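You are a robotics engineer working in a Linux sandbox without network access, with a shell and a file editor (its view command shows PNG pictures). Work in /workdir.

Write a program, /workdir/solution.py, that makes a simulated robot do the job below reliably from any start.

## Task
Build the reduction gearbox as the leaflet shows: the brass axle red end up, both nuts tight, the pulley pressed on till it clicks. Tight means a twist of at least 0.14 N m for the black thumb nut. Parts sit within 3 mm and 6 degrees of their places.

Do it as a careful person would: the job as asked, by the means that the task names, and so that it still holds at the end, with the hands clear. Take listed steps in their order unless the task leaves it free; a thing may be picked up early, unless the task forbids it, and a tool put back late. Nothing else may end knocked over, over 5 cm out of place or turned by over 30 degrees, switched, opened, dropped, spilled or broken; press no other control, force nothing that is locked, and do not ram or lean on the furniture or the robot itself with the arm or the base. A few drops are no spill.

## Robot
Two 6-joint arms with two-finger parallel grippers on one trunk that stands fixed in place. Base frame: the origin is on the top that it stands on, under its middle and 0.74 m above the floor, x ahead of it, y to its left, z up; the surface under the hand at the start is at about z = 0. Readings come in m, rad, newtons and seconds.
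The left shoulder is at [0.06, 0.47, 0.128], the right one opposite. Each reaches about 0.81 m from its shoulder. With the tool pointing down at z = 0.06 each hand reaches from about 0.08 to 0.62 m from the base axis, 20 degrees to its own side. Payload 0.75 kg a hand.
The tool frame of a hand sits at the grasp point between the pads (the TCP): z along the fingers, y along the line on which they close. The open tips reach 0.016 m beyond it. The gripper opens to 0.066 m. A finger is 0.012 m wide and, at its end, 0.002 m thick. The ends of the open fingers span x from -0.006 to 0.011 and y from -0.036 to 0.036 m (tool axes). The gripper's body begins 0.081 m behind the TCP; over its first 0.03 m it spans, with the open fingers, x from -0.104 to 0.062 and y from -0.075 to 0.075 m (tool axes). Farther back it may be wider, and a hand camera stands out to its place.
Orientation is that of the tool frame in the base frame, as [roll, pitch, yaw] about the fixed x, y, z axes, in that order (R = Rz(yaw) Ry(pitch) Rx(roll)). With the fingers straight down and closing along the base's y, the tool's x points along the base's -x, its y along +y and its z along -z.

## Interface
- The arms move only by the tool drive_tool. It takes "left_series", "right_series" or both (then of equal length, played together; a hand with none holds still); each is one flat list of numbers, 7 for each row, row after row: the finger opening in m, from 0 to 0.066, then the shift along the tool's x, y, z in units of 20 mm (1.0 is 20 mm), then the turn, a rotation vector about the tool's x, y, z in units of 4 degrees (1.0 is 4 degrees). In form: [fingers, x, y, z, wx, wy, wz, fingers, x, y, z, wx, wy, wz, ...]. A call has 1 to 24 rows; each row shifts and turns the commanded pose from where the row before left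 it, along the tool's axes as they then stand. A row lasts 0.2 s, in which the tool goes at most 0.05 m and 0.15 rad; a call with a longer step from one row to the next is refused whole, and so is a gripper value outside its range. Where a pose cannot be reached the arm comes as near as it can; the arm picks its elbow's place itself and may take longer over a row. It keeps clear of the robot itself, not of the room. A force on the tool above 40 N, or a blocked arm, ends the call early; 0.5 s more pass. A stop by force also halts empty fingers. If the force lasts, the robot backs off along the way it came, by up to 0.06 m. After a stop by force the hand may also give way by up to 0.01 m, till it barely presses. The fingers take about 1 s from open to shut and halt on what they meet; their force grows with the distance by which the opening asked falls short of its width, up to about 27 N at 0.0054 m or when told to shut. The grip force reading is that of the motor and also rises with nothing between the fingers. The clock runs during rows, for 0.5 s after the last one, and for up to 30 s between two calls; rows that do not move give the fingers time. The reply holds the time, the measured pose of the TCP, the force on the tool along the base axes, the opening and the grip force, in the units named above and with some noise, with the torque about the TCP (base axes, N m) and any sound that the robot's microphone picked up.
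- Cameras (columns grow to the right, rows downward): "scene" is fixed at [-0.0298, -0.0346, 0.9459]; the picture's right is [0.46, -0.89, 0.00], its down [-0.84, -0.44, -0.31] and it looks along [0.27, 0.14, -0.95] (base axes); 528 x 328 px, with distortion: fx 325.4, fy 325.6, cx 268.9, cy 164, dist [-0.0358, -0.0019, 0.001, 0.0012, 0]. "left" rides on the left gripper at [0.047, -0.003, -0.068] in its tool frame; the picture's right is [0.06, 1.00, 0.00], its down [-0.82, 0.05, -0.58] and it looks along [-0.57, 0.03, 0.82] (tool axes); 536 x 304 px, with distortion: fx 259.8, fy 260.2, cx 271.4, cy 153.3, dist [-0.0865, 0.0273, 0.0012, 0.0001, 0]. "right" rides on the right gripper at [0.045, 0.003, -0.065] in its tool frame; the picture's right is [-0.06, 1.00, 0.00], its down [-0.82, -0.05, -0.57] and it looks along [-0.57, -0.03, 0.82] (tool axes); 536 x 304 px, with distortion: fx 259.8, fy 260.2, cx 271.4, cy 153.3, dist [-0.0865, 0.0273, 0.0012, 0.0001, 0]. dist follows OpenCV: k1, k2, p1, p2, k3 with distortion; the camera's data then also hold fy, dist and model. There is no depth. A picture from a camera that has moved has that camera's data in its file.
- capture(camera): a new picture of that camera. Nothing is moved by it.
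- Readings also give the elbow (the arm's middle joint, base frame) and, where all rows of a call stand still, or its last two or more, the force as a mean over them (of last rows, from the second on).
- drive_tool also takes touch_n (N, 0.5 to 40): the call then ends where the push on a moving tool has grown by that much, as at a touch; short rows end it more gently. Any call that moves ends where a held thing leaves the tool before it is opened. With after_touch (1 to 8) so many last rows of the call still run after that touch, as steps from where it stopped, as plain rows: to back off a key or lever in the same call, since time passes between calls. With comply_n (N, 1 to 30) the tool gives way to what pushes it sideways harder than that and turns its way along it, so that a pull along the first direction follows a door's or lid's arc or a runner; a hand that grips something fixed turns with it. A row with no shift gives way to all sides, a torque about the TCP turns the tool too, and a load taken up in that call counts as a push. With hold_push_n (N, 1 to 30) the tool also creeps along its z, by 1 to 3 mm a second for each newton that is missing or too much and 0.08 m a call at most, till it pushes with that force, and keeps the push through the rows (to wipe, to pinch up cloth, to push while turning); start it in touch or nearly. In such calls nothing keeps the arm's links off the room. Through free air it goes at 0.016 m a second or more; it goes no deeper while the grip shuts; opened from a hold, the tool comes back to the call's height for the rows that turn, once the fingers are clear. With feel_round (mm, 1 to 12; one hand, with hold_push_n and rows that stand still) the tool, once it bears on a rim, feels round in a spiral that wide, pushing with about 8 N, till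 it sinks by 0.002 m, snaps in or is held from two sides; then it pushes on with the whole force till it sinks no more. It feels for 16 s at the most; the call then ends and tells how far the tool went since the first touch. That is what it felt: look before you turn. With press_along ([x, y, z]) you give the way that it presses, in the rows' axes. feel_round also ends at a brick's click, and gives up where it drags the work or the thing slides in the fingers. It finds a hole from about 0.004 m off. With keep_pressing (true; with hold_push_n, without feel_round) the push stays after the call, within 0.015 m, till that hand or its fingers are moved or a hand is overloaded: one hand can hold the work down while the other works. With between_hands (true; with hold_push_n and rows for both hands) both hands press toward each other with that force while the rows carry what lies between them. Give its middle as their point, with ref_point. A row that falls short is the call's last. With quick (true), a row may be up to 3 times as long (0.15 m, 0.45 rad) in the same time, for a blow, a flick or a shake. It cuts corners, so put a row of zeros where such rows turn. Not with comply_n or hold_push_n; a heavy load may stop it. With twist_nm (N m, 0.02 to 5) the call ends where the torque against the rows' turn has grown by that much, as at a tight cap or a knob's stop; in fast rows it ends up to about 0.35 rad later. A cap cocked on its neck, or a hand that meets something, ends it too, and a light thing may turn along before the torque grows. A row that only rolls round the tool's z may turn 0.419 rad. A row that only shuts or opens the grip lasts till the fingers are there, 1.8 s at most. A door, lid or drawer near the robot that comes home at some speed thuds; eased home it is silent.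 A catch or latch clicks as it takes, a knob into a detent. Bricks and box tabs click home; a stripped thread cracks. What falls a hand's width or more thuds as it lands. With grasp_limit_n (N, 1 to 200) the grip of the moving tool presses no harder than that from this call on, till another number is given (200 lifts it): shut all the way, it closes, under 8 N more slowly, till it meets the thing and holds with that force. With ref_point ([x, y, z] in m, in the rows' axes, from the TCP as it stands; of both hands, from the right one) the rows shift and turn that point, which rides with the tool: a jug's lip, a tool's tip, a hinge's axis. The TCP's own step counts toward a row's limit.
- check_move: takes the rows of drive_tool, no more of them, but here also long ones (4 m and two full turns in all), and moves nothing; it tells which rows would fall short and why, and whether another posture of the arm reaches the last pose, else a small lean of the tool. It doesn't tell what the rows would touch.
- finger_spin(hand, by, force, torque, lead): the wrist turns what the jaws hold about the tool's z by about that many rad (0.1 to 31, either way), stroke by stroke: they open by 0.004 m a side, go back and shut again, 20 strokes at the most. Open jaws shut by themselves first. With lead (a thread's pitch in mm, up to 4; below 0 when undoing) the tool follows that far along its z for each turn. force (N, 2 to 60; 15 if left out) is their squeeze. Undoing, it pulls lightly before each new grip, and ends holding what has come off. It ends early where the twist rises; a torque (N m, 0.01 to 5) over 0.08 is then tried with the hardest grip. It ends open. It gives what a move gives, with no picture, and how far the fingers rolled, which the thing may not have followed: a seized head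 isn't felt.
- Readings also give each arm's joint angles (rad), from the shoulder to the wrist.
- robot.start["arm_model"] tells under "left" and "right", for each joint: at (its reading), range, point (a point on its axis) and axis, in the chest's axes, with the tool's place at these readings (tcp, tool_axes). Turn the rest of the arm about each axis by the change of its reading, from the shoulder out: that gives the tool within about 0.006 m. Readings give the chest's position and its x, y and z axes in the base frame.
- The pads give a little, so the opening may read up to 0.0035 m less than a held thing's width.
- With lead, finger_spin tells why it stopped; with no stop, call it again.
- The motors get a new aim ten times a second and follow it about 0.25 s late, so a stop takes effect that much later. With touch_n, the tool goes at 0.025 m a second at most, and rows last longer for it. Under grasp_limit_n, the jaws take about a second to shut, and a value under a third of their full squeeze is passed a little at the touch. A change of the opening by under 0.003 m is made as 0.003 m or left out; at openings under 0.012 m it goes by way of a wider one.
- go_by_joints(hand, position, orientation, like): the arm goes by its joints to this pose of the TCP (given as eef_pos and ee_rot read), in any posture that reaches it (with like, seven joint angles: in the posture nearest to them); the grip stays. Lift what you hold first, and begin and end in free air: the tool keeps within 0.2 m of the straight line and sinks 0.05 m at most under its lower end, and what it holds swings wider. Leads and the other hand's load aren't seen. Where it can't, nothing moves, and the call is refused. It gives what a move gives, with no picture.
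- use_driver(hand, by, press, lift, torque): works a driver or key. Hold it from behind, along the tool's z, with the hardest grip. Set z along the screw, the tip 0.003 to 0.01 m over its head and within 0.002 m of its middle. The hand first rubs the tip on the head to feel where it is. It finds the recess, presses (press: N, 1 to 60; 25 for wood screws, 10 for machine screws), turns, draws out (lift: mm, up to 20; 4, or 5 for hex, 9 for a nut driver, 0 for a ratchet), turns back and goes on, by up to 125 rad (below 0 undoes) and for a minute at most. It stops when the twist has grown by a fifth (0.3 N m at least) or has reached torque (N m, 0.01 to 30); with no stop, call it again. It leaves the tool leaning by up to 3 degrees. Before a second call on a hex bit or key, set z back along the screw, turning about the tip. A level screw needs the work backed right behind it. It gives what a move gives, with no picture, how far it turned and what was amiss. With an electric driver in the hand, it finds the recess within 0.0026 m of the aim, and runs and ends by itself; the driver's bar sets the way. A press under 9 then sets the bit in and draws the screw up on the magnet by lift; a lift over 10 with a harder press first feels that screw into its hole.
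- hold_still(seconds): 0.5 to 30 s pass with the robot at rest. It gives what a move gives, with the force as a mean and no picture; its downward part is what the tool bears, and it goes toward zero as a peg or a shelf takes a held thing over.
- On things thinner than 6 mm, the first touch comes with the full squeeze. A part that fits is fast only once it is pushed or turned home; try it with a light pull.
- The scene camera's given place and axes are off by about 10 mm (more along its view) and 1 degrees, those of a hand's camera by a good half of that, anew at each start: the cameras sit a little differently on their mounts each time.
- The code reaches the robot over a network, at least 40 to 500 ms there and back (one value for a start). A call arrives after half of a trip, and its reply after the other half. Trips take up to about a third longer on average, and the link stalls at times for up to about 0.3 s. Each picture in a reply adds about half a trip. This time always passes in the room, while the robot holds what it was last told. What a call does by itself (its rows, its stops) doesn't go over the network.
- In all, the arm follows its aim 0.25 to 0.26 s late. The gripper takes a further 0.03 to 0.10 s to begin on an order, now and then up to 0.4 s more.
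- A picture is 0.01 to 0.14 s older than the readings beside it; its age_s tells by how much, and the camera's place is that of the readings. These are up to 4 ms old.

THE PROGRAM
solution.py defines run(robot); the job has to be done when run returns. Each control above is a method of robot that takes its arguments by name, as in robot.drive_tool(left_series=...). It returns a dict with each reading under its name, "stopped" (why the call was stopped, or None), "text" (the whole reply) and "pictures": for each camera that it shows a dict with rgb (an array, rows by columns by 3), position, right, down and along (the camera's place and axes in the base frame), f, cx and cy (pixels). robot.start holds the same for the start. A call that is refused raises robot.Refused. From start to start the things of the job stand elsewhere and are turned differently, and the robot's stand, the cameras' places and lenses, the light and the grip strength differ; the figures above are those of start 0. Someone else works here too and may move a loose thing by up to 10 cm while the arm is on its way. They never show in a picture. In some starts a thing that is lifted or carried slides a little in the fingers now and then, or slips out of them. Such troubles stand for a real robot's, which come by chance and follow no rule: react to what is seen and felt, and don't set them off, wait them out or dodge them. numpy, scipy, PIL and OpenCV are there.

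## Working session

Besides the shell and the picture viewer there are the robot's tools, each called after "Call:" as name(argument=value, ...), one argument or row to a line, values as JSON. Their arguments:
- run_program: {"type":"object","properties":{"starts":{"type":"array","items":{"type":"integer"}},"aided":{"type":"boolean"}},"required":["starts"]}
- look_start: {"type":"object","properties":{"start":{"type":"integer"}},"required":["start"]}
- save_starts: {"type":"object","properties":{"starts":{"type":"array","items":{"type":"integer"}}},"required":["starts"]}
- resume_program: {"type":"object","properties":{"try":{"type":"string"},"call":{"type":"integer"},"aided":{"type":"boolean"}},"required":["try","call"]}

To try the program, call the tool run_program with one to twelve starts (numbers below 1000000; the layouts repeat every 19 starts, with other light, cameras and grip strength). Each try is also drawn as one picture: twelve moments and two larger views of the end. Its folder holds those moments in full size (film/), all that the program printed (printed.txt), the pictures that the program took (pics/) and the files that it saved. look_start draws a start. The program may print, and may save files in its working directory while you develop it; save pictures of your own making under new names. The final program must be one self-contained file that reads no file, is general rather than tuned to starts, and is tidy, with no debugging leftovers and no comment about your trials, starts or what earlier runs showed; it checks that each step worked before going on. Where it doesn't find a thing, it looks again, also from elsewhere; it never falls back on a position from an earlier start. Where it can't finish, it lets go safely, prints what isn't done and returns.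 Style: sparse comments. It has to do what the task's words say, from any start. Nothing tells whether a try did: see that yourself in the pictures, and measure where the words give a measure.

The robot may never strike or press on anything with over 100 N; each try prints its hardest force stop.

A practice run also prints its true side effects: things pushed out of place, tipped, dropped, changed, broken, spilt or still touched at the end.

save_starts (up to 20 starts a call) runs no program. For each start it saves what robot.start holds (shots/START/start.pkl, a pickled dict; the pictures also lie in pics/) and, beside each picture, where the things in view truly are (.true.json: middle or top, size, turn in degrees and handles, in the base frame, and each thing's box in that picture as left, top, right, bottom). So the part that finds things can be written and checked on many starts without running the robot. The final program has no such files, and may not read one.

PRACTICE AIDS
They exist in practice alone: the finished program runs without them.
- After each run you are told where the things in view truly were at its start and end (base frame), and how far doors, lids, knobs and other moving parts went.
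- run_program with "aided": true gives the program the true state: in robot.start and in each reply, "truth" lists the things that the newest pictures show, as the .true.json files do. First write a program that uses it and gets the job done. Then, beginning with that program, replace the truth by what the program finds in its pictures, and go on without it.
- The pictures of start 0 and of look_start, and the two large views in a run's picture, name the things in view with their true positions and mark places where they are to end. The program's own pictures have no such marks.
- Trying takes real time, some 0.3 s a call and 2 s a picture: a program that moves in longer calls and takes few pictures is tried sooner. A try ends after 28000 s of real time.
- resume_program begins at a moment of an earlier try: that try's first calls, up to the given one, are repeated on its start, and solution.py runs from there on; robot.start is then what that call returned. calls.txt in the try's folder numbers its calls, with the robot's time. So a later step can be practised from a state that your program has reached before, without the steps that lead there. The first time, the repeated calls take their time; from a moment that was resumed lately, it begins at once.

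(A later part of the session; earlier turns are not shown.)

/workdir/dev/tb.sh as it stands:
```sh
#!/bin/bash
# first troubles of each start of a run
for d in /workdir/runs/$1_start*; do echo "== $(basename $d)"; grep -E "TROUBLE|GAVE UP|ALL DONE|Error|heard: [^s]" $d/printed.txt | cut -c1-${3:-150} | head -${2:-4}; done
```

Call:
run_program(
  starts=[48,49,50,51,52,53,54,55],
)

```text
start 48: the program ran to its end; ended at 1278 s after 788 calls; force stops 0; side effects: none; picture: runs/043_start48/film.png
truly, at the start (base frame, m): gearbox bed middle [0.256, -0.061, 0.041], turned 82.0 degrees; pinion motor middle [0.107, 0.164, 0.018], turned 169.0 degrees; white nylon gear middle [0.155, -0.149, 0.008], turned -119.0 degrees; yellow nylon gear middle [0.426, -0.035, 0.008], turned 61.0 degrees; green nylon gear middle [0.365, 0.113, 0.007], turned 79.0 degrees; bridge plate middle [0.365, -0.05, 0.015], turned -90.0 degrees; black thumb nut middle [0.137, -0.022, 0.006], turned 74.0 degrees; black thumb nut middle [0.19, 0.136, 0.006], turned -64.0 degrees; output pulley middle [0.25, -0.279, 0.007], turned -150.0 degrees; leaflet middle [0.573, -0.004, 0.133], turned -89.0 degrees; tall spacer middle [0.295, -0.385, 0.014], turned -90.0 degrees; brass thumb nut middle [0.36, -0.384, 0.008], turned -90.0 degrees
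truly, at the end (base frame, m): gearbox bed middle [0.256, -0.061, 0.041], turned 81.0 degrees; pinion motor middle [0.248, -0.115, 0.024], turned 162.0 degrees; short steel axle middle [0.252, -0.086, 0.049], turned -36.0 degrees; long output axle middle [0.262, -0.019, 0.055], turned -106.0 degrees; white nylon gear middle [0.252, -0.086, 0.042], turned -128.0 degrees; yellow nylon gear middle [0.257, -0.054, 0.051], turned 76.0 degrees; green nylon gear middle [0.263, -0.019, 0.059], turned 66.0 degrees; bridge plate middle [0.256, -0.061, 0.07], turned 81.0 degrees; black thumb nut middle [0.243, -0.144, 0.079], turned -125.0 degrees; black thumb nut middle [0.269, 0.022, 0.079], turned 116.0 degrees; output pulley middle [0.262, -0.019, 0.084], turned -110.0 degrees; drive wheel middle [0.315, -0.51, 0.03], turned 90.0 degrees; tall spacer middle [0.295, -0.435, 0.014], turned -90.0 degrees; long battery cell middle [0.223, -0.415, 0.012], turned -90.0 degrees; tall spacer middle [0.295, -0.385, 0.014], turned -90.0 degrees; yellow drive motor middle [0.195, -0.515, 0.011], turned -90.0 degrees
2] true None
[765] bed 0.79 0.20 [-0.2  0.3  0.1 -0.   0.1 -0. ] at [258.5 -58.8   0.3] true None
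[767] held 32.70 0.82 0.87 moved [0. 0. 0.] up [0.5 0.2] est [263.1 -18.8  93.8] true None
[767] bed 0.77 0.26 [-0.1  0.1  0.1 -0.   0.  -0. ] at [258.4 -58.8   0.4] true None
[767] hover [0. 0.] [-1.3  0.9  5.5]
[768] hover [0. 0.] [-0.6  0.7  5.5]
[769] hover [0. 0.] [0.2 0.5 5.6]
[770] hover [0. 0.] [-0.3 -1.   5.7]
[772]   bear 4 0 to 87 [ 0.3  0.4 82. ] [-0.7 -1.1  0.3] 
[773]   bear 4 0 to 79.47 [ 0.7 -0.  76.8] [-0.8 -1.9  1.9] 
[774]   bear 8 0.00 to 77 [ 1.7 -0.5 76.4] [-0.2 -1.4  7.3] 
[775]   bear 12 0.00 to 77 [ 1.6 -0.5 76.3] [-1.1 -1.8 11.3] 
[776]   bear 16 0.00 to 77 [ 1.9 -0.6 76.1] [ 0.5  0.6 17.2] 
[777]   bear 20 0.00 to 77 [ 1.5 -0.4 75.1] [-0.4 -0.7 17.2] ['heard: snap']
[783] bed 0.81 0.76 [ 0.8 -0.2  0.7 -0.1 -0.1 -0.1] at [258.7 -58.    0.7] true None
[783] inspect pulley 0.90 1.00 [ 0.2 -0.2 -1.1] or 0.89 [ 0.2 -0.  -1. ] true None
[788] ALL DONE 1277.50 1306.39

start 49: the program ran to its end; ended at 1353 s after 875 calls; force stops 0; side effects: none; picture: runs/043_start49/film.png
truly, at the start (base frame, m): gearbox bed middle [0.296, 0.124, 0.041], turned -52.0 degrees; pinion motor middle [0.294, -0.152, 0.018], turned -86.0 degrees; short steel axle middle [0.23, 0.323, 0.031], turned -90.0 degrees; short steel axle middle [0.23, 0.285, 0.031], turned -90.0 degrees; long output axle middle [0.23, 0.247, 0.037], turned -90.0 degrees; short collar middle [0.285, -0.035, 0.005], turned 134.0 degrees; long collar middle [0.135, 0.018, 0.009], turned -116.0 degrees; white nylon gear middle [0.148, -0.124, 0.008], turned 167.0 degrees; yellow nylon gear middle [0.482, -0.056, 0.008], turned 23.0 degrees; green nylon gear middle [0.319, 0.328, 0.007], turned 45.0 degrees; bridge plate middle [0.415, 0.0, 0.015], turned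 -90.0 degrees; black thumb nut middle [0.267, -0.255, 0.006], turned 56.0 degrees; black thumb nut middle [0.461, -0.133, 0.006], turned 21.0 degrees; output pulley middle [0.336, -0.223, 0.007], turned -172.0 degrees; drive wheel middle [0.365, -0.46, 0.03], turned 90.0 degrees; brass thumb nut middle [0.41, -0.39, 0.008], turned -90.0 degrees
truly, at the end (base frame, m): gearbox bed middle [0.296, 0.125, 0.041], turned -52.0 degrees; pinion motor middle [0.262, 0.168, 0.024], turned 160.0 degrees; short steel axle middle [0.281, 0.145, 0.049], turned -121.0 degrees; long output axle middle [0.322, 0.092, 0.055], turned -112.0 degrees; white nylon gear middle [0.281, 0.145, 0.042], turned -167.0 degrees; yellow nylon gear middle [0.301, 0.119, 0.051], turned 40.0 degrees; green nylon gear middle [0.322, 0.091, 0.059], turned 33.0 degrees; bridge plate middle [0.296, 0.125, 0.07], turned -52.0 degrees; black thumb nut middle [0.244, 0.191, 0.079], turned -48.0 degrees; black thumb nut middle [0.348, 0.059, 0.079], turned -66.0 degrees; output pulley middle [0.322, 0.091, 0.084], turned -162.0 degrees; drive wheel middle [0.365, -0.46, 0.03], turned 90.0 degrees; yellow drive motor middle [0.245, -0.465, 0.011], turned -90.0 degrees; tall spacer middle [0.345, -0.385, 0.014], turned -90.0 degrees; long battery cell middle [0.273, -0.365, 0.012], turned -90.0 degrees; robot chassis middle [0.31, -0.61, 0.042], turned -90.0 degrees
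0.1 -0.  -0.1] up [-22.3  -0. ] est [322.6  90.4  93.2] true None
[853] bed 0.72 0.23 [-0.2 -0.   0.2 -0.   0.  -0. ] at [295.9 125.1   0.9] true None
[853] hover [0. 0.] [3.  0.2 3.6]
[854] hover [0. 0.] [ 0.2 -1.   3.6]
[855] hover [0. 0.] [-0.7  0.6  4.1]
[856] hover [0. 0.] [-0.1 -0.2  3.2]
[857]   bear 4 0 to 87 [-0.1 -0.5 85.4] [ 0.4 -0.1  3.7] 
[858]   bear 4 0 to 82.87 [-0.1 -0.4 85.4] [-2.7 -4.6  6.9] 
[859]   bear 5 1 to 82.87 [ 1.2 -0.3 75.9] [-0.6 -1.4  2. ] 
[860]   bear 8 0.00 to 77 [ 0.4  0.3 75.6] [-0.5 -2.4  7.2] 
[861]   bear 12 0.00 to 77 [ 0.8 -0.3 75.4] [-0.  -0.6 10.3] 
[862]   bear 16 0.00 to 77 [ 1.3  0.7 75. ] [ 2.1  3.4 16.2] 
[863]   bear 20 0.00 to 77 [ 1.4 -0.2 75. ] [ 0.5 -0.1 16.3] 
[864]   bear 24 0.00 to 77 [ 1.2 -0.1 74.1] [ 2.1  2.4 18.9] ['heard: snap']
[870] bed 0.71 0.69 [ 0.1 -0.3  0.4  0.2 -0.3  0.1] at [295.7 124.8   0.4] true None
[870] inspect pulley 0.88 1.00 [ 0.2  0.2 -1.4] or 0.89 [ 0.2  0.  -1.1] true None
[875] ALL DONE 1352.50 1449.10

start 50: the program ran to its end; ended at 1349 s after 969 calls; force stops 0; side effects: none; picture: runs/043_start50/film.png
truly, at the start (base frame, m): gearbox bed middle [0.125, -0.025, 0.041], turned 69.0 degrees; pinion motor middle [0.058, 0.112, 0.018], turned -112.0 degrees; long collar middle [0.343, 0.316, 0.009], turned 27.0 degrees; white nylon gear middle [0.315, -0.109, 0.008], turned 86.0 degrees; yellow nylon gear middle [0.25, 0.223, 0.008], turned 112.0 degrees; green nylon gear middle [0.134, 0.232, 0.007], turned -149.0 degrees; bridge plate middle [0.415, 0.1, 0.015], turned -90.0 degrees; black thumb nut middle [0.218, 0.122, 0.006], turned -27.0 degrees; black thumb nut middle [0.338, 0.008, 0.006], turned -80.0 degrees; output pulley middle [0.206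, -0.181, 0.007], turned 74.0 degrees; robot chassis middle [0.31, -0.51, 0.042], turned -90.0 degrees; drive wheel middle [0.365, -0.36, 0.03], turned 90.0 degrees; leaflet middle [0.634, -0.51, 0.133], turned -90.0 degrees; brass thumb nut middle [0.41, -0.29, 0.008], turned -90.0 degrees; yellow drive motor middle [0.245, -0.365, 0.011], turned -90.0 degrees; tall spacer middle [0.345, -0.285, 0.014], turned -90.0 degrees
truly, at the end (base frame, m): gearbox bed middle [0.124, -0.025, 0.041], turned 69.0 degrees; pinion motor middle [0.104, -0.076, 0.024], turned -89.0 degrees; short steel axle middle [0.115, -0.048, 0.049], turned 110.0 degrees; long output axle middle [0.139, 0.015, 0.055], turned -174.0 degrees; white nylon gear middle [0.115, -0.048, 0.042], turned 134.0 degrees; yellow nylon gear middle [0.127, -0.018, 0.051], turned 73.0 degrees; green nylon gear middle [0.139, 0.015, 0.059], turned -161.0 degrees; bridge plate middle [0.123, -0.024, 0.07], turned 69.0 degrees; black thumb nut middle [0.154, 0.054, 0.079], turned 113.0 degrees; black thumb nut middle [0.094, -0.103, 0.079], turned 72.0 degrees; output pulley middle [0.139, 0.015, 0.084], turned 80.0 degrees; robot chassis middle [0.31, -0.51, 0.042], turned -90.0 degrees; yellow drive motor middle [0.245, -0.365, 0.011], turned -90.0 degrees; drive wheel middle [0.365, -0.36, 0.03], turned 90.0 degrees; tall spacer middle [0.345, -0.285, 0.014], turned -90.0 degrees; long battery cell middle [0.273, -0.265, 0.012], turned -90.0 degrees
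[120.9 -23.2   0.4] true None
[946] held 32.60 0.79 0.82 moved [ 0.1 -0.  -0.1] up [0.2 0.1] est [134.6  15.5  94.2] true None
[946] bed 0.68 0.24 [ 0.4  0.1 -0.4  0.1  0.  -0.3] at [120.9 -22.8  -0. ] true None
[946] hover [0. 0.] [-1.5  0.4  6.3]
[947] hover [0. 0.] [-1.2  0.1  6.6]
[948] hover [0. 0.] [-0.1 -0.6  6.9]
[949] hover [0. 0.] [1.  0.7 6.7]
[951]   bear 4 0 to 87 [-0.5 -0.1 81.9] [-0.2 -1.2  0.4] 
[952]   bear 4 0 to 79.37 [ 0.7  0.1 77.2] [-0.3 -1.8  2.9] 
[953]   bear 8 0.00 to 77 [ 0.8  0.3 77.1] [-0.2 -1.7  8. ] 
[954]   bear 12 0.00 to 77 [ 1.2  0.3 76.8] [-0.5 -1.5 11.5] 
[955]   bear 16 0.00 to 77 [ 1.7  0.7 76.5] [ 0.1  1.  16.7] 
[956]   bear 20 0.00 to 77 [ 0.9 -0.2 76.5] [-0.3 -0.9 18.4] 
[957]   bear 24 0.00 to 77 [ 0.3  0.7 75.6] [ 0.  -0.6 19.4] ['heard: snap']
[963] bed 0.77 0.73 [ 0.  -0.7  0.7  0.1  0.   0.7] at [121.6 -23.1   0.7] true None
[963] inspect pulley 0.93 1.00 [-0.   0.1 -1.2] or 0.93 [-0.  -0.  -1.1] true None
[969] ALL DONE 1349.20 1430.65

start 51: the program ran to its end; ended at 1248 s after 764 calls; force stops 0; side effects: none; picture: runs/043_start51/film.png
truly, at the start (base frame, m): gearbox bed middle [0.313, -0.004, 0.041], turned 108.0 degrees; pinion motor middle [0.223, 0.011, 0.018], turned 90.0 degrees; white nylon gear middle [0.483, -0.21, 0.008], turned -115.0 degrees; yellow nylon gear middle [0.111, 0.096, 0.008], turned 43.0 degrees; green nylon gear middle [0.422, 0.217, 0.007], turned -156.0 degrees; bridge plate middle [0.415, 0.0, 0.015], turned -90.0 degrees; black thumb nut middle [0.263, 0.188, 0.006], turned 110.0 degrees; black thumb nut middle [0.143, -0.022, 0.006], turned 47.0 degrees; output pulley middle [0.253, -0.175, 0.007], turned 114.0 degrees; drive wheel middle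 [0.365, -0.46, 0.03], turned 90.0 degrees; brass thumb nut middle [0.41, -0.39, 0.008], turned -90.0 degrees; tall spacer middle [0.345, -0.385, 0.014], turned -90.0 degrees; robot chassis middle [0.31, -0.61, 0.042], turned -90.0 degrees; brass thumb nut middle [0.41, -0.334, 0.008], turned -90.0 degrees; tall spacer middle [0.345, -0.335, 0.014], turned -90.0 degrees; yellow drive motor middle [0.245, -0.465, 0.011], turned -90.0 degrees
truly, at the end (base frame, m): gearbox bed middle [0.314, -0.004, 0.041], turned 109.0 degrees; pinion motor middle [0.331, -0.056, 0.024], turned -54.0 degrees; short steel axle middle [0.322, -0.027, 0.049], turned -95.0 degrees; long output axle middle [0.3, 0.036, 0.055], turned -99.0 degrees; white nylon gear middle [0.322, -0.028, 0.042], turned 18.0 degrees; yellow nylon gear middle [0.311, 0.003, 0.051], turned 55.0 degrees; green nylon gear middle [0.3, 0.036, 0.059], turned -160.0 degrees; bridge plate middle [0.313, -0.005, 0.07], turned 109.0 degrees; black thumb nut middle [0.287, 0.076, 0.079], turned -114.0 degrees; black thumb nut middle [0.341, -0.083, 0.079], turned 179.0 degrees; output pulley middle [0.3, 0.035, 0.084], turned 147.0 degrees; yellow drive motor middle [0.245, -0.465, 0.011], turned -90.0 degrees; drive wheel middle [0.365, -0.46, 0.03], turned 90.0 degrees; long battery cell middle [0.273, -0.365, 0.012], turned -90.0 degrees; robot chassis middle [0.31, -0.61, 0.042], turned -90.0 degrees; long battery cell middle [0.227, -0.365, 0.012], turned -90.0 degrees
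  0.2   1. ] true None
[742] held 32.80 0.72 0.86 moved [ 0.4  0.3 -0.6] up [-17.1  -1.4] est [302.   40.6  95.4] true None
[742] bed 0.85 0.11 [ 0.2  0.1 -0.3  0.  -0.  -0. ] at [316.9   0.4   0.6] true None
[742] hover [0. 0.] [ 0.7 -0.3  6.3]
[743] hover [0. 0.] [ 0.5 -0.3  6.3]
[744] hover [0. 0.] [-1.4  1.1  5.8]
[745] hover [0. 0.] [ 0.4 -0.9  6.5]
[747]   bear 4 0 to 87 [-0.9  1.3 85.3] [-0.  -0.1  2.1] 
[748]   bear 4 0 to 82.79 [-1.   1.  79.2] [0.  0.8 1.1] 
[749]   bear 8 0.00 to 78.20 [-0.6  0.9 77.1] [-0.6 -1.4  6.4] 
[750]   bear 12 0.00 to 77 [-1.   1.2 76.8] [ 1.   2.  13.7] 
[751]   bear 16 0.00 to 77 [-0.9  1.3 76.8] [ 0.6  1.2 14.5] 
[752]   bear 20 0.00 to 77 [-1.2  1.4 76.7] [ 0.  -0.3 16.7] 
[753]   bear 24 0.00 to 77 [-1.1  0.8 75.9] [ 1.   2.5 18.5] ['heard: snap']
[759] bed 0.78 0.76 [ 0.6 -0.1  0.5 -0.2 -0.1  0. ] at [316.9   0.8   0.5] true None
[759] inspect pulley 0.90 1.00 [-0.7 -0.1 -1.2] or 0.91 [-0.7 -0.  -1.1] true None
[764] ALL DONE 1247.80 1335.95

start 52: the program ran to its end; ended at 1337 s after 798 calls; force stops 0; side effects: none; picture: runs/043_start52/film.png
truly, at the start (base frame, m): gearbox bed middle [0.232, 0.03, 0.041], turned -80.0 degrees; pinion motor middle [0.086, 0.148, 0.018], turned -149.0 degrees; white nylon gear middle [0.428, -0.19, 0.008], turned 7.0 degrees; yellow nylon gear middle [0.362, 0.12, 0.008], turned 154.0 degrees; green nylon gear middle [0.118, 0.056, 0.007], turned 23.0 degrees; bridge plate middle [0.365, -0.05, 0.015], turned -90.0 degrees; black thumb nut middle [0.203, -0.144, 0.006], turned 80.0 degrees; black thumb nut middle [0.106, -0.078, 0.006], turned -74.0 degrees; output pulley middle [0.436, -0.026, 0.007], turned -66.0 degrees; drive wheel middle [0.315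, -0.51, 0.03], turned 90.0 degrees; brass thumb nut middle [0.36, -0.44, 0.008], turned -90.0 degrees; brass thumb nut middle [0.36, -0.384, 0.008], turned -90.0 degrees; tall spacer middle [0.295, -0.435, 0.014], turned -90.0 degrees; tall spacer middle [0.295, -0.385, 0.014], turned -90.0 degrees; long battery cell middle [0.223, -0.415, 0.012], turned -90.0 degrees; yellow drive motor middle [0.195, -0.515, 0.011], turned -90.0 degrees
truly, at the end (base frame, m): gearbox bed middle [0.231, 0.029, 0.041], turned -79.0 degrees; pinion motor middle [0.221, 0.083, 0.024], turned 2.0 degrees; short steel axle middle [0.226, 0.054, 0.049], turned 126.0 degrees; long output axle middle [0.239, -0.012, 0.055], turned -85.0 degrees; white nylon gear middle [0.226, 0.054, 0.042], turned 116.0 degrees; yellow nylon gear middle [0.232, 0.022, 0.051], turned 133.0 degrees; green nylon gear middle [0.239, -0.012, 0.059], turned -7.0 degrees; bridge plate middle [0.231, 0.03, 0.07], turned -79.0 degrees; black thumb nut middle [0.247, -0.053, 0.079], turned -82.0 degrees; black thumb nut middle [0.215, 0.112, 0.079], turned 144.0 degrees; output pulley middle [0.239, -0.012, 0.084], turned 50.0 degrees; drive wheel middle [0.315, -0.51, 0.03], turned 90.0 degrees; tall spacer middle [0.295, -0.435, 0.014], turned -90.0 degrees; long battery cell middle [0.223, -0.415, 0.012], turned -90.0 degrees; yellow drive motor middle [0.195, -0.515, 0.011], turned -90.0 degrees; tall spacer middle [0.295, -0.385, 0.014], turned -90.0 degrees
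9 moved [-0.  0.  0.] up [14.8 -0.6] est [241.9  -9.7  94.2] true None
[776] bed 0.65 0.34 [-0.5  0.3  0.1  0.  -0.  -0. ] at [232.3  32.3   1.4] true None
[776] hover [0. 0.] [1.1 1.3 5. ]
[777] hover [0. 0.] [-0.9  0.5  5.5]
[778] hover [0. 0.] [0.1 0.7 5.3]
[779] hover [0. 0.] [-0.3  0.3  5.4]
[780]   bear 4 0 to 87 [ 1.  -0.4 84.2] [0.5 0.  1.8] 
[781]   bear 4 0 to 81.72 [ 0.6  0.  78.5] [-0.1  0.5  0.9] 
[782]   bear 8 0.00 to 77.55 [-0.2  0.8 75.9] [0.7 1.3 5.5] 
[783]   bear 12 0.00 to 77 [-0.  -0.1 76. ] [ 1.2  1.9 10.5] 
[784]   bear 16 0.00 to 77 [ 0.4  0.  75.9] [ 0.8  0.9 13.2] 
[785]   bear 20 0.00 to 77 [ 0.5  0.1 75.6] [ 1.1  2.3 16. ] 
[786]   bear 24 0.00 to 77 [ 0.8 -0.  75.2] [ 1.   2.2 18. ] 
[787]   bear 28 0.00 to 77 [ 1.   0.4 74. ] [ 1.2  1.9 19.8] ['heard: snap']
[793] bed 0.75 0.66 [ 1.7  0.   0.6  0.1 -0.2 -0. ] at [232.6  30.6   0.6] true None
[793] inspect pulley 0.90 1.00 [ 0.2  0.2 -1.2] or 0.91 [ 0.2  0.1 -1.1] true None
[798] ALL DONE 1337.20 1469.15

start 53: the program ran to its end; ended at 1251 s after 786 calls; force stops 0; side effects: none; picture: runs/043_start53/film.png
truly, at the start (base frame, m): gearbox bed middle [0.317, -0.083, 0.041], turned 98.0 degrees; pinion motor middle [0.248, 0.072, 0.018], turned -109.0 degrees; short steel axle middle [0.23, 0.323, 0.031], turned -90.0 degrees; short steel axle middle [0.23, 0.285, 0.031], turned -90.0 degrees; long output axle middle [0.23, 0.247, 0.037], turned -90.0 degrees; short collar middle [0.485, 0.017, 0.005], turned -39.0 degrees; long collar middle [0.25, 0.146, 0.009], turned 53.0 degrees; white nylon gear middle [0.295, -0.249, 0.008], turned 62.0 degrees; yellow nylon gear middle [0.07, 0.11, 0.008], turned 157.0 degrees; green nylon gear middle [0.419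, 0.277, 0.007], turned 66.0 degrees; bridge plate middle [0.415, 0.0, 0.015], turned -90.0 degrees; black thumb nut middle [0.186, 0.112, 0.006], turned 38.0 degrees; black thumb nut middle [0.462, 0.07, 0.006], turned -79.0 degrees; output pulley middle [0.084, -0.093, 0.007], turned 158.0 degrees; leaflet middle [0.623, 0.036, 0.133], turned -89.0 degrees; tall spacer middle [0.345, -0.335, 0.014], turned -90.0 degrees
truly, at the end (base frame, m): gearbox bed middle [0.317, -0.082, 0.041], turned 99.0 degrees; pinion motor middle [0.326, -0.136, 0.024], turned -75.0 degrees; short steel axle middle [0.321, -0.106, 0.049], turned -72.0 degrees; long output axle middle [0.311, -0.04, 0.055], turned -97.0 degrees; white nylon gear middle [0.321, -0.106, 0.042], turned 114.0 degrees; yellow nylon gear middle [0.316, -0.074, 0.051], turned -63.0 degrees; green nylon gear middle [0.311, -0.04, 0.059], turned 31.0 degrees; bridge plate middle [0.318, -0.081, 0.07], turned 99.0 degrees; black thumb nut middle [0.33, -0.165, 0.079], turned 131.0 degrees; black thumb nut middle [0.304, 0.001, 0.079], turned 72.0 degrees; output pulley middle [0.312, -0.04, 0.084], turned 92.0 degrees; yellow drive motor middle [0.245, -0.465, 0.011], turned -90.0 degrees; drive wheel middle [0.365, -0.46, 0.03], turned 90.0 degrees; long battery cell middle [0.273, -0.365, 0.012], turned -90.0 degrees; tall spacer middle [0.345, -0.385, 0.014], turned -90.0 degrees; long battery cell middle [0.227, -0.365, 0.012], turned -90.0 degrees
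. ] at [315.5 -82.3   0.5] true None
[764] held 32.90 0.85 0.92 moved [-0. -0.  0.] up [ 8.8 -0.1] est [310.  -39.4  94.5] true None
[764] bed 0.77 0.55 [-0.1 -0.1  0.   0.   0.  -0. ] at [315.6 -82.4   0.5] true None
[764] hover [0. 0.] [0.9 0.2 6.2]
[765] hover [0. 0.] [0.3 0.7 6.2]
[766] hover [0. 0.] [0.3 0.4 6.2]
[767] hover [0. 0.] [-0.4 -0.2  5.9]
[769]   bear 4 0 to 87 [-0.9 -0.4 82.9] [-0.2 -0.1  0.3] 
[770]   bear 4 0 to 80.38 [-1.5  0.2 76.7] [-0.9 -1.1  0.9] 
[771]   bear 8 0.00 to 77 [-0.6  0.1 76.2] [-0.3 -0.2  6.5] 
[772]   bear 12 0.00 to 77 [-0.7  0.2 76. ] [-0.5 -1.5 10.3] 
[773]   bear 16 0.00 to 77 [-0.5 -0.1 75.9] [-0.  -0.3 13.9] 
[774]   bear 20 0.00 to 77 [-0.2 -0.4 75.8] [ 0.3  0.2 16.6] 
[775]   bear 24 0.00 to 77 [-0.7 -0.2 74.8] [ 0.2  0.5 18.3] ['heard: snap']
[781] bed 0.80 0.69 [-0.2 -0.3  0.7  0.1 -0.  -0.1] at [316.  -82.6   0.7] true None
[781] inspect pulley 0.88 1.00 [-0.2 -0.4 -0.6] or 0.89 [-0.2 -0.3 -0.4] true None
[786] ALL DONE 1250.80 1302.38

start 54: the program ran to its end; ended at 1292 s after 890 calls; force stops 0; side effects: none; picture: runs/043_start54/film.png
truly, at the start (base frame, m): gearbox bed middle [0.271, 0.149, 0.041], turned -84.0 degrees; pinion motor middle [0.11, -0.055, 0.018], turned 171.0 degrees; long collar middle [0.222, -0.107, 0.009], turned 164.0 degrees; white nylon gear middle [0.162, -0.177, 0.008], turned 55.0 degrees; yellow nylon gear middle [0.363, 0.152, 0.008], turned 1.0 degrees; green nylon gear middle [0.154, 0.113, 0.007], turned -148.0 degrees; bridge plate middle [0.363, -0.05, 0.015], turned -92.0 degrees; black thumb nut middle [0.272, -0.019, 0.006], turned 76.0 degrees; black thumb nut middle [0.343, -0.202, 0.006], turned -26.0 degrees; output pulley middle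 [0.263, -0.236, 0.007], turned 115.0 degrees; leaflet middle [0.551, -0.032, 0.133], turned -88.0 degrees; tall spacer middle [0.295, -0.385, 0.014], turned -90.0 degrees; brass thumb nut middle [0.36, -0.384, 0.008], turned -90.0 degrees; long battery cell middle [0.223, -0.415, 0.012], turned -90.0 degrees; long battery cell middle [0.177, -0.415, 0.012], turned -90.0 degrees
truly, at the end (base frame, m): gearbox bed middle [0.273, 0.149, 0.041], turned -84.0 degrees; pinion motor middle [0.267, 0.204, 0.024], turned 115.0 degrees; short steel axle middle [0.27, 0.174, 0.049], turned 145.0 degrees; long output axle middle [0.277, 0.107, 0.055], turned -84.0 degrees; white nylon gear middle [0.27, 0.174, 0.042], turned 41.0 degrees; yellow nylon gear middle [0.274, 0.142, 0.051], turned -7.0 degrees; green nylon gear middle [0.277, 0.107, 0.059], turned -120.0 degrees; bridge plate middle [0.273, 0.149, 0.07], turned -84.0 degrees; black thumb nut middle [0.264, 0.233, 0.079], turned -155.0 degrees; black thumb nut middle [0.281, 0.065, 0.079], turned 124.0 degrees; output pulley middle [0.277, 0.107, 0.084], turned 120.0 degrees; drive wheel middle [0.315, -0.51, 0.03], turned 90.0 degrees; tall spacer middle [0.295, -0.435, 0.014], turned -90.0 degrees; long battery cell middle [0.223, -0.415, 0.012], turned -90.0 degrees; tall spacer middle [0.295, -0.385, 0.014], turned -90.0 degrees; brass thumb nut middle [0.36, -0.44, 0.008], turned -90.0 degrees
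ne
[867] bed 0.76 0.27 [-0.2  0.1  0.2 -0.1 -0.   0. ] at [275.4 146.3   0.7] true None
[869] held 32.80 0.82 0.81 moved [ 0.1  0.1 -0.2] up [-22.7  -0.2] est [277.8 103.8  94.6] true None
[869] bed 0.72 0.30 [ 0.2 -0.2  0.1 -0.1 -0.1  0. ] at [275.2 146.1   0.7] true None
[869] hover [0. 0.] [ 0.5 -2.1  5.4]
[870] hover [0. 0.] [-1.   0.3  6.3]
[871] hover [0. 0.] [ 2.2 -0.8  5.4]
[872] hover [0. 0.] [-1.2  0.2  6.6]
[874]   bear 4 0 to 87 [ 0.7  0.3 83.2] [0.3 0.5 1.2] 
[875]   bear 4 0 to 80.67 [-0.  -0.9 76.5] [-0.   0.5  0.8] 
[876]   bear 8 0.00 to 77 [ 0.  -0.2 76.2] [-0.1  0.   6.1] 
[877]   bear 12 0.00 to 77 [-0.2  0.1 75.7] [ 0.7  3.  12.1] 
[878]   bear 16 0.00 to 77 [ 0.5  0.1 75.3] [ 0.5  2.9 13.9] 
[879]   bear 20 0.00 to 77 [ 0.6 -0.5 74.4] [-0.1  1.7 15.1] ['heard: snap']
[885] bed 0.68 0.78 [-1.1 -0.1  0.2 -0.2  0.  -0.2] at [275.  147.1   0.2] true None
[885] inspect pulley 0.91 1.00 [-0.2  0.1 -0.7] or 0.91 [-0.1  0.  -0.6] true None
[890] ALL DONE 1291.50 1429.26

start 55: the program ran to its end; ended at 1220 s after 785 calls; force stops 0; side effects: none; picture: runs/043_start55/film.png
truly, at the start (base frame, m): gearbox bed middle [0.216, 0.038, 0.041], turned 167.0 degrees; pinion motor middle [0.274, 0.166, 0.018], turned -23.0 degrees; short collar middle [0.461, 0.009, 0.005], turned 17.0 degrees; long collar middle [0.477, -0.047, 0.009], turned -75.0 degrees; white nylon gear middle [0.349, -0.066, 0.008], turned -117.0 degrees; yellow nylon gear middle [0.436, 0.23, 0.008], turned -95.0 degrees; green nylon gear middle [0.321, 0.256, 0.007], turned -170.0 degrees; bridge plate middle [0.415, 0.0, 0.015], turned -90.0 degrees; black thumb nut middle [0.469, -0.187, 0.006], turned 148.0 degrees; black thumb nut middle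 [0.337, -0.286, 0.006], turned -67.0 degrees; output pulley middle [0.232, -0.141, 0.007], turned -108.0 degrees; leaflet middle [0.621, 0.014, 0.133], turned -91.0 degrees; tall spacer middle [0.345, -0.335, 0.014], turned -90.0 degrees; brass thumb nut middle [0.41, -0.334, 0.008], turned -90.0 degrees; long battery cell middle [0.273, -0.365, 0.012], turned -90.0 degrees; long battery cell middle [0.227, -0.365, 0.012], turned -90.0 degrees
truly, at the end (base frame, m): gearbox bed middle [0.215, 0.033, 0.041], turned 168.0 degrees; pinion motor middle [0.269, 0.021, 0.024], turned -38.0 degrees; short steel axle middle [0.239, 0.028, 0.049], turned -78.0 degrees; short steel axle middle [0.208, 0.034, 0.049], turned -89.0 degrees; long output axle middle [0.174, 0.042, 0.055], turned -90.0 degrees; white nylon gear middle [0.239, 0.027, 0.042], turned -28.0 degrees; yellow nylon gear middle [0.208, 0.034, 0.051], turned -97.0 degrees; green nylon gear middle [0.174, 0.042, 0.059], turned 177.0 degrees; bridge plate middle [0.215, 0.032, 0.07], turned 168.0 degrees; black thumb nut middle [0.133, 0.051, 0.079], turned -13.0 degrees; black thumb nut middle [0.297, 0.015, 0.079], turned 125.0 degrees; output pulley middle [0.174, 0.042, 0.084], turned 1.0 degrees; yellow drive motor middle [0.245, -0.465, 0.011], turned -90.0 degrees; drive wheel middle [0.365, -0.46, 0.03], turned 90.0 degrees; long battery cell middle [0.273, -0.365, 0.012], turned -90.0 degrees; tall spacer middle [0.345, -0.385, 0.014], turned -90.0 degrees
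e
[762] bed 0.92 0.09 [-0.3 -0.2  0.9 -0.2 -0.  -0.5] at [213.5  35.7   0.9] true None
[764] held 32.80 0.82 0.85 moved [ 0.1 -0.  -0.1] up [ 0.2 -0. ] est [173.3  44.7  93.9] true None
[764] bed 0.81 0.21 [-0.  -0.3  0.6 -0.2  0.1 -0.4] at [213.3  35.9   0.6] true None
[764] hover [0. 0.] [-0.7 -1.2  5.4]
[765] hover [0. 0.] [0.6 0.8 5.5]
[766] hover [0. 0.] [-0.7 -0.2  5.5]
[767] hover [0. 0.] [-0.6 -0.5  5.5]
[769]   bear 4 0 to 87 [ 0.1 -0.3 84.7] [-0.2 -0.4  0.8] 
[770]   bear 4 0 to 82.21 [-0.1 -0.3 79.7] [ 0.3 -0.7  0.9] 
[771]   bear 8 0.00 to 78.71 [ 0.4 -0.6 76.9] [-1.5 -1.8  5.6] 
[772]   bear 12 0.00 to 77 [ 0.6 -0.7 76.7] [-1.  -1.2 10.4] 
[773]   bear 16 0.00 to 77 [ 0.4 -1.1 76.5] [-0.9 -0.2 13.8] 
[774]   bear 20 0.00 to 77 [ 0.6 -1.  75.7] [-0.8 -1.5 16.9] ['heard: snap']
[780] bed 0.74 0.70 [ 0.1 -0.5  0.6 -0.4 -0.   0.4] at [213.3  36.4   0.6] true None
[780] inspect pulley 0.90 1.00 [ 0.  -0.3 -1.1] or 0.90 [ 0.  -0.2 -0.9] true None
[785] ALL DONE 1219.80 1374.67
```

```bash
cd /workdir && dev/tb.sh 043 8 130; ls runs/043_start55 | grep -v '^v0\|^ck_'; grep -c . runs/043_start55/calls.txt; grep -il "leant\|force stop" runs/043_start*/printed.txt runs/043_start*/calls.txt
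```

```text
== 043_start48
[788] ALL DONE 1277.50 1306.39
== 043_start49
[875] ALL DONE 1352.50 1449.10
== 043_start50
[471] TROUBLE the white gear is not where it was 
[969] ALL DONE 1349.20 1430.65
== 043_start51
[764] ALL DONE 1247.80 1335.95
== 043_start52
[145] TROUBLE the part slipped out of the fingers ['stopped in row 7 (left hand): the held thing left the tool; the commanded pose
[798] ALL DONE 1337.20 1469.15
== 043_start53
[786] ALL DONE 1250.80 1302.38
== 043_start54
[890] ALL DONE 1291.50 1429.26
== 043_start55
[620] TROUBLE the thumb nut is not where it was 
[785] ALL DONE 1219.80 1374.67
calls.txt
film
film.png
log.pkl
pics
printed.txt
solution.py
views.pkl
785
```

View /workdir/runs/043_start55/film.png

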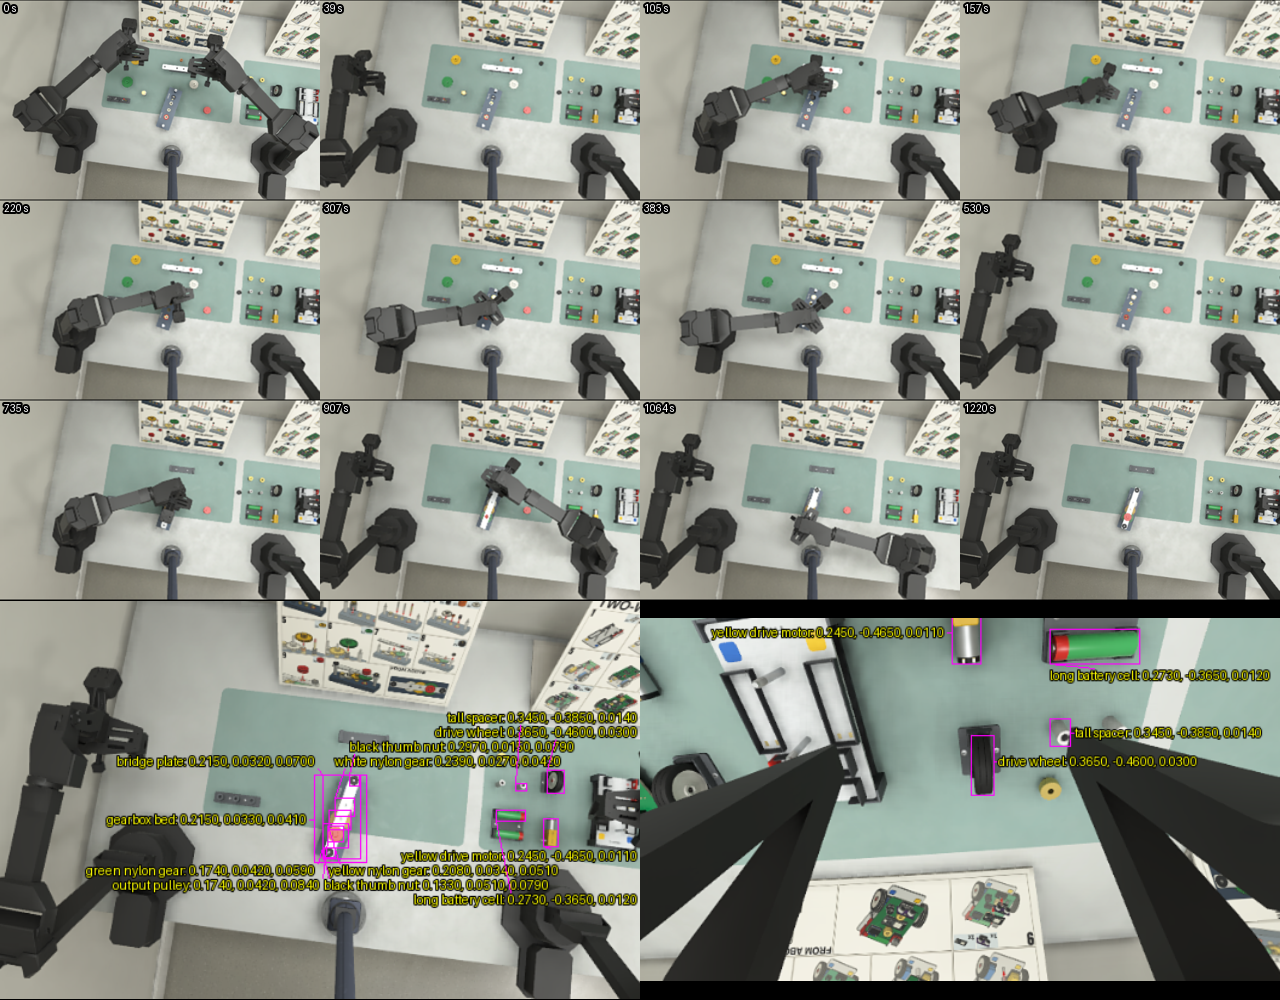

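```bash
cd /workdir && for d in runs/043_start*; do echo $d; grep -E "stroke [0-9.-]+ True [12]" $d/printed.txt | cut -c1-230; done | head -60
```

```text
runs/043_start48
[620] stroke 0.09 True 1 20.50 [ 0.2 -0.2  0. ] [0.13, 0.04, 0.04] ['stopped in row 5 (right hand): the torque grew by the amount asked; the commanded pose is now the measured one']
[630] stroke 0.09 True 2 20.50 [0.1 0.8 0.4] [0.05, 0.03, 0.0] ['stopped in row 5 (right hand): the torque grew by the amount asked; the commanded pose is now the measured one']
[723] stroke 0.10 True 1 20.50 [-0.2 -0.4  0.6] [0.13, 0.02, -0.06] ['stopped in row 5 (left hand): the torque grew by the amount asked; the commanded pose is now the measured one']
[735] stroke 0.03 True 2 20.50 [0.6 0.1 0.5] [-0.03, 0.19, -0.18] ['stopped in row 3 (left hand): the torque grew by the amount asked; the commanded pose is now the measured one']
runs/043_start49
[671] stroke 0.11 True 1 20.70 [ 0.6 -1.   0.3] [-0.05, 0.06, -0.25] ['stopped in row 6 (left hand): the torque grew by the amount asked; the commanded pose is now the measured one']
[681] stroke 0.04 True 2 20.40 [0.3 0.1 0.9] [-0.09, -0.01, -0.16] ['stopped in row 3 (left hand): the torque grew by the amount asked; the commanded pose is now the measured one']
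[809] stroke 0.11 True 1 20.70 [ 0.5 -0.1  0.7] [0.07, -0.01, 0.02] ['stopped in row 6 (left hand): the torque grew by the amount asked; the commanded pose is now the measured one']
[819] stroke 0.14 True 2 20.70 [-0.1 -0.2  0.7] [-0.04, -0.08, -0.25] ['stopped in row 7 (left hand): the torque grew by the amount asked; the commanded pose is now the measured one']
runs/043_start50
[798] stroke 0.17 True 1 20.70 [ 0.   0.2 -0.1] [0.09, 0.07, -0.14] ['stopped in row 8 (right hand): the torque grew by the amount asked; the commanded pose is now the measured one']
[807] stroke 0.19 True 2 20.70 [ 0.1 -0.5  1.1] [-0.06, -0.03, -0.2] ['stopped in row 9 (right hand): the torque grew by the amount asked; the commanded pose is now the measured one']
[901] stroke 0.16 True 1 20.70 [-0.1 -0.2  2.8] [-0.04, -0.01, -0.13] ['stopped in row 8 (left hand): the torque grew by the amount asked; the commanded pose is now the measured one']
[912] stroke 0.17 True 2 20.70 [ 0.5 -0.4  2.5] [0.06, -0.05, -0.16] ['stopped in row 8 (left hand): the torque grew by the amount asked; the commanded pose is now the measured one']
runs/043_start51
[597] stroke 0.06 True 1 20.60 [1.2 1.4 2. ] [-0.17, -0.02, -0.23] ['stopped in row 4 (right hand): the torque grew by the amount asked; the commanded pose is now the measured one']
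[606] stroke 0.07 True 2 20.60 [-0.1 -0.6  1.4] [0.15, 0.16, -0.09] ['stopped in row 4 (right hand): the torque grew by the amount asked; the commanded pose is now the measured one']
[698] stroke 0.14 True 1 20.60 [-0.7  0.2 -0.5] [-0.09, 0.08, -0.01] ['stopped in row 7 (left hand): the torque grew by the amount asked; the commanded pose is now the measured one']
[710] stroke 0.16 True 2 20.60 [-0.2  0.3 -0.6] [-0.01, -0.1, 0.0] ['stopped in row 8 (left hand): the torque grew by the amount asked; the commanded pose is now the measured one']
runs/043_start52
[626] stroke 0.31 True 1 20.50 [-0.1 -0.6  0.4] [-0.06, -0.06, -0.04] ['stopped in row 14 (left hand): the torque grew by the amount asked; the commanded pose is now the measured one']
[635] stroke 0.33 True 2 20.50 [-0.7  0.1 -0.1] [-0.01, 0.11, -0.08] ['stopped in row 14 (left hand): the torque grew by the amount asked; the commanded pose is now the measured one']
[733] stroke 0.21 True 1 20.50 [-0.4  1.   0.4] [-0.08, -0.13, -0.13] ['stopped in row 10 (right hand): the torque grew by the amount asked; the commanded pose is now the measured one']
[744] stroke 0.20 True 2 20.50 [-0.6  0.1  0.1] [-0.12, -0.15, -0.06] ['stopped in row 9 (right hand): the torque grew by the amount asked; the commanded pose is now the measured one']
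runs/043_start53
[602] stroke 0.13 True 1 20.50 [-1.5  0.   0.1] [0.21, 0.1, -0.19] ['stopped in row 7 (right hand): the torque grew by the amount asked; the commanded pose is now the measured one']
[612] stroke 0.03 True 2 20.80 [-0.7  0.4  1.2] [0.06, -0.08, -0.16] ['stopped in row 3 (right hand): the torque grew by the amount asked; the commanded pose is now the measured one']
[715] stroke 0.24 True 1 20.50 [-0.1  0.4  0.4] [0.05, 0.22, -0.22] ['stopped in row 11 (left hand): the torque grew by the amount asked; the commanded pose is now the measured one']
[725] stroke 0.02 True 2 20.50 [ 0.1 -0.9 -0.5] [-0.04, 0.12, -0.28] ['stopped in row 3 (left hand): the torque grew by the amount asked; the commanded pose is now the measured one']
runs/043_start54
[709] stroke 0.25 True 1 20.60 [ 0.8 -0.8  0. ] [0.03, -0.1, -0.13] ['stopped in row 11 (left hand): the torque grew by the amount asked; the commanded pose is now the measured one']
[718] stroke 0.27 True 2 20.60 [ 1.5 -0.3 -0.7] [0.04, 0.14, 0.04] ['stopped in row 12 (left hand): the torque grew by the amount asked; the commanded pose is now the measured one']
[829] stroke 0.19 True 1 20.60 [ 0.5 -0.5  1.1] [0.04, -0.01, -0.22] ['stopped in row 10 (left hand): the torque grew by the amount asked; the commanded pose is now the measured one']
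[839] stroke 0.22 True 2 20.60 [ 0.1 -1.7  1.9] [0.07, -0.14, 0.03] ['stopped in row 10 (left hand): the torque grew by the amount asked; the commanded pose is now the measured one']
runs/043_start55
[598] stroke 0.08 True 1 20.90 [1.2 2.7 4.4] [-0.19, 0.03, -0.02] ['stopped in row 4 (right hand): the torque grew by the amount asked; the commanded pose is now the measured one']
[608] stroke 0.10 True 2 20.90 [1.1 3.2 4. ] [-0.1, 0.02, -0.12] ['stopped in row 6 (right hand): the torque grew by the amount asked; the commanded pose is now the measured one']
[722] stroke 0.08 True 1 20.70 [-0.3  0.4 -0.3] [0.05, 0.1, -0.16] ['stopped in row 5 (right hand): the torque grew by the amount asked; the commanded pose is now the measured one']
[732] stroke 0.10 True 2 20.70 [-1.1  0.1  0.2] [0.04, 0.11, -0.02] ['stopped in row 5 (right hand): the torque grew by the amount asked; the commanded pose is now the measured one']
```

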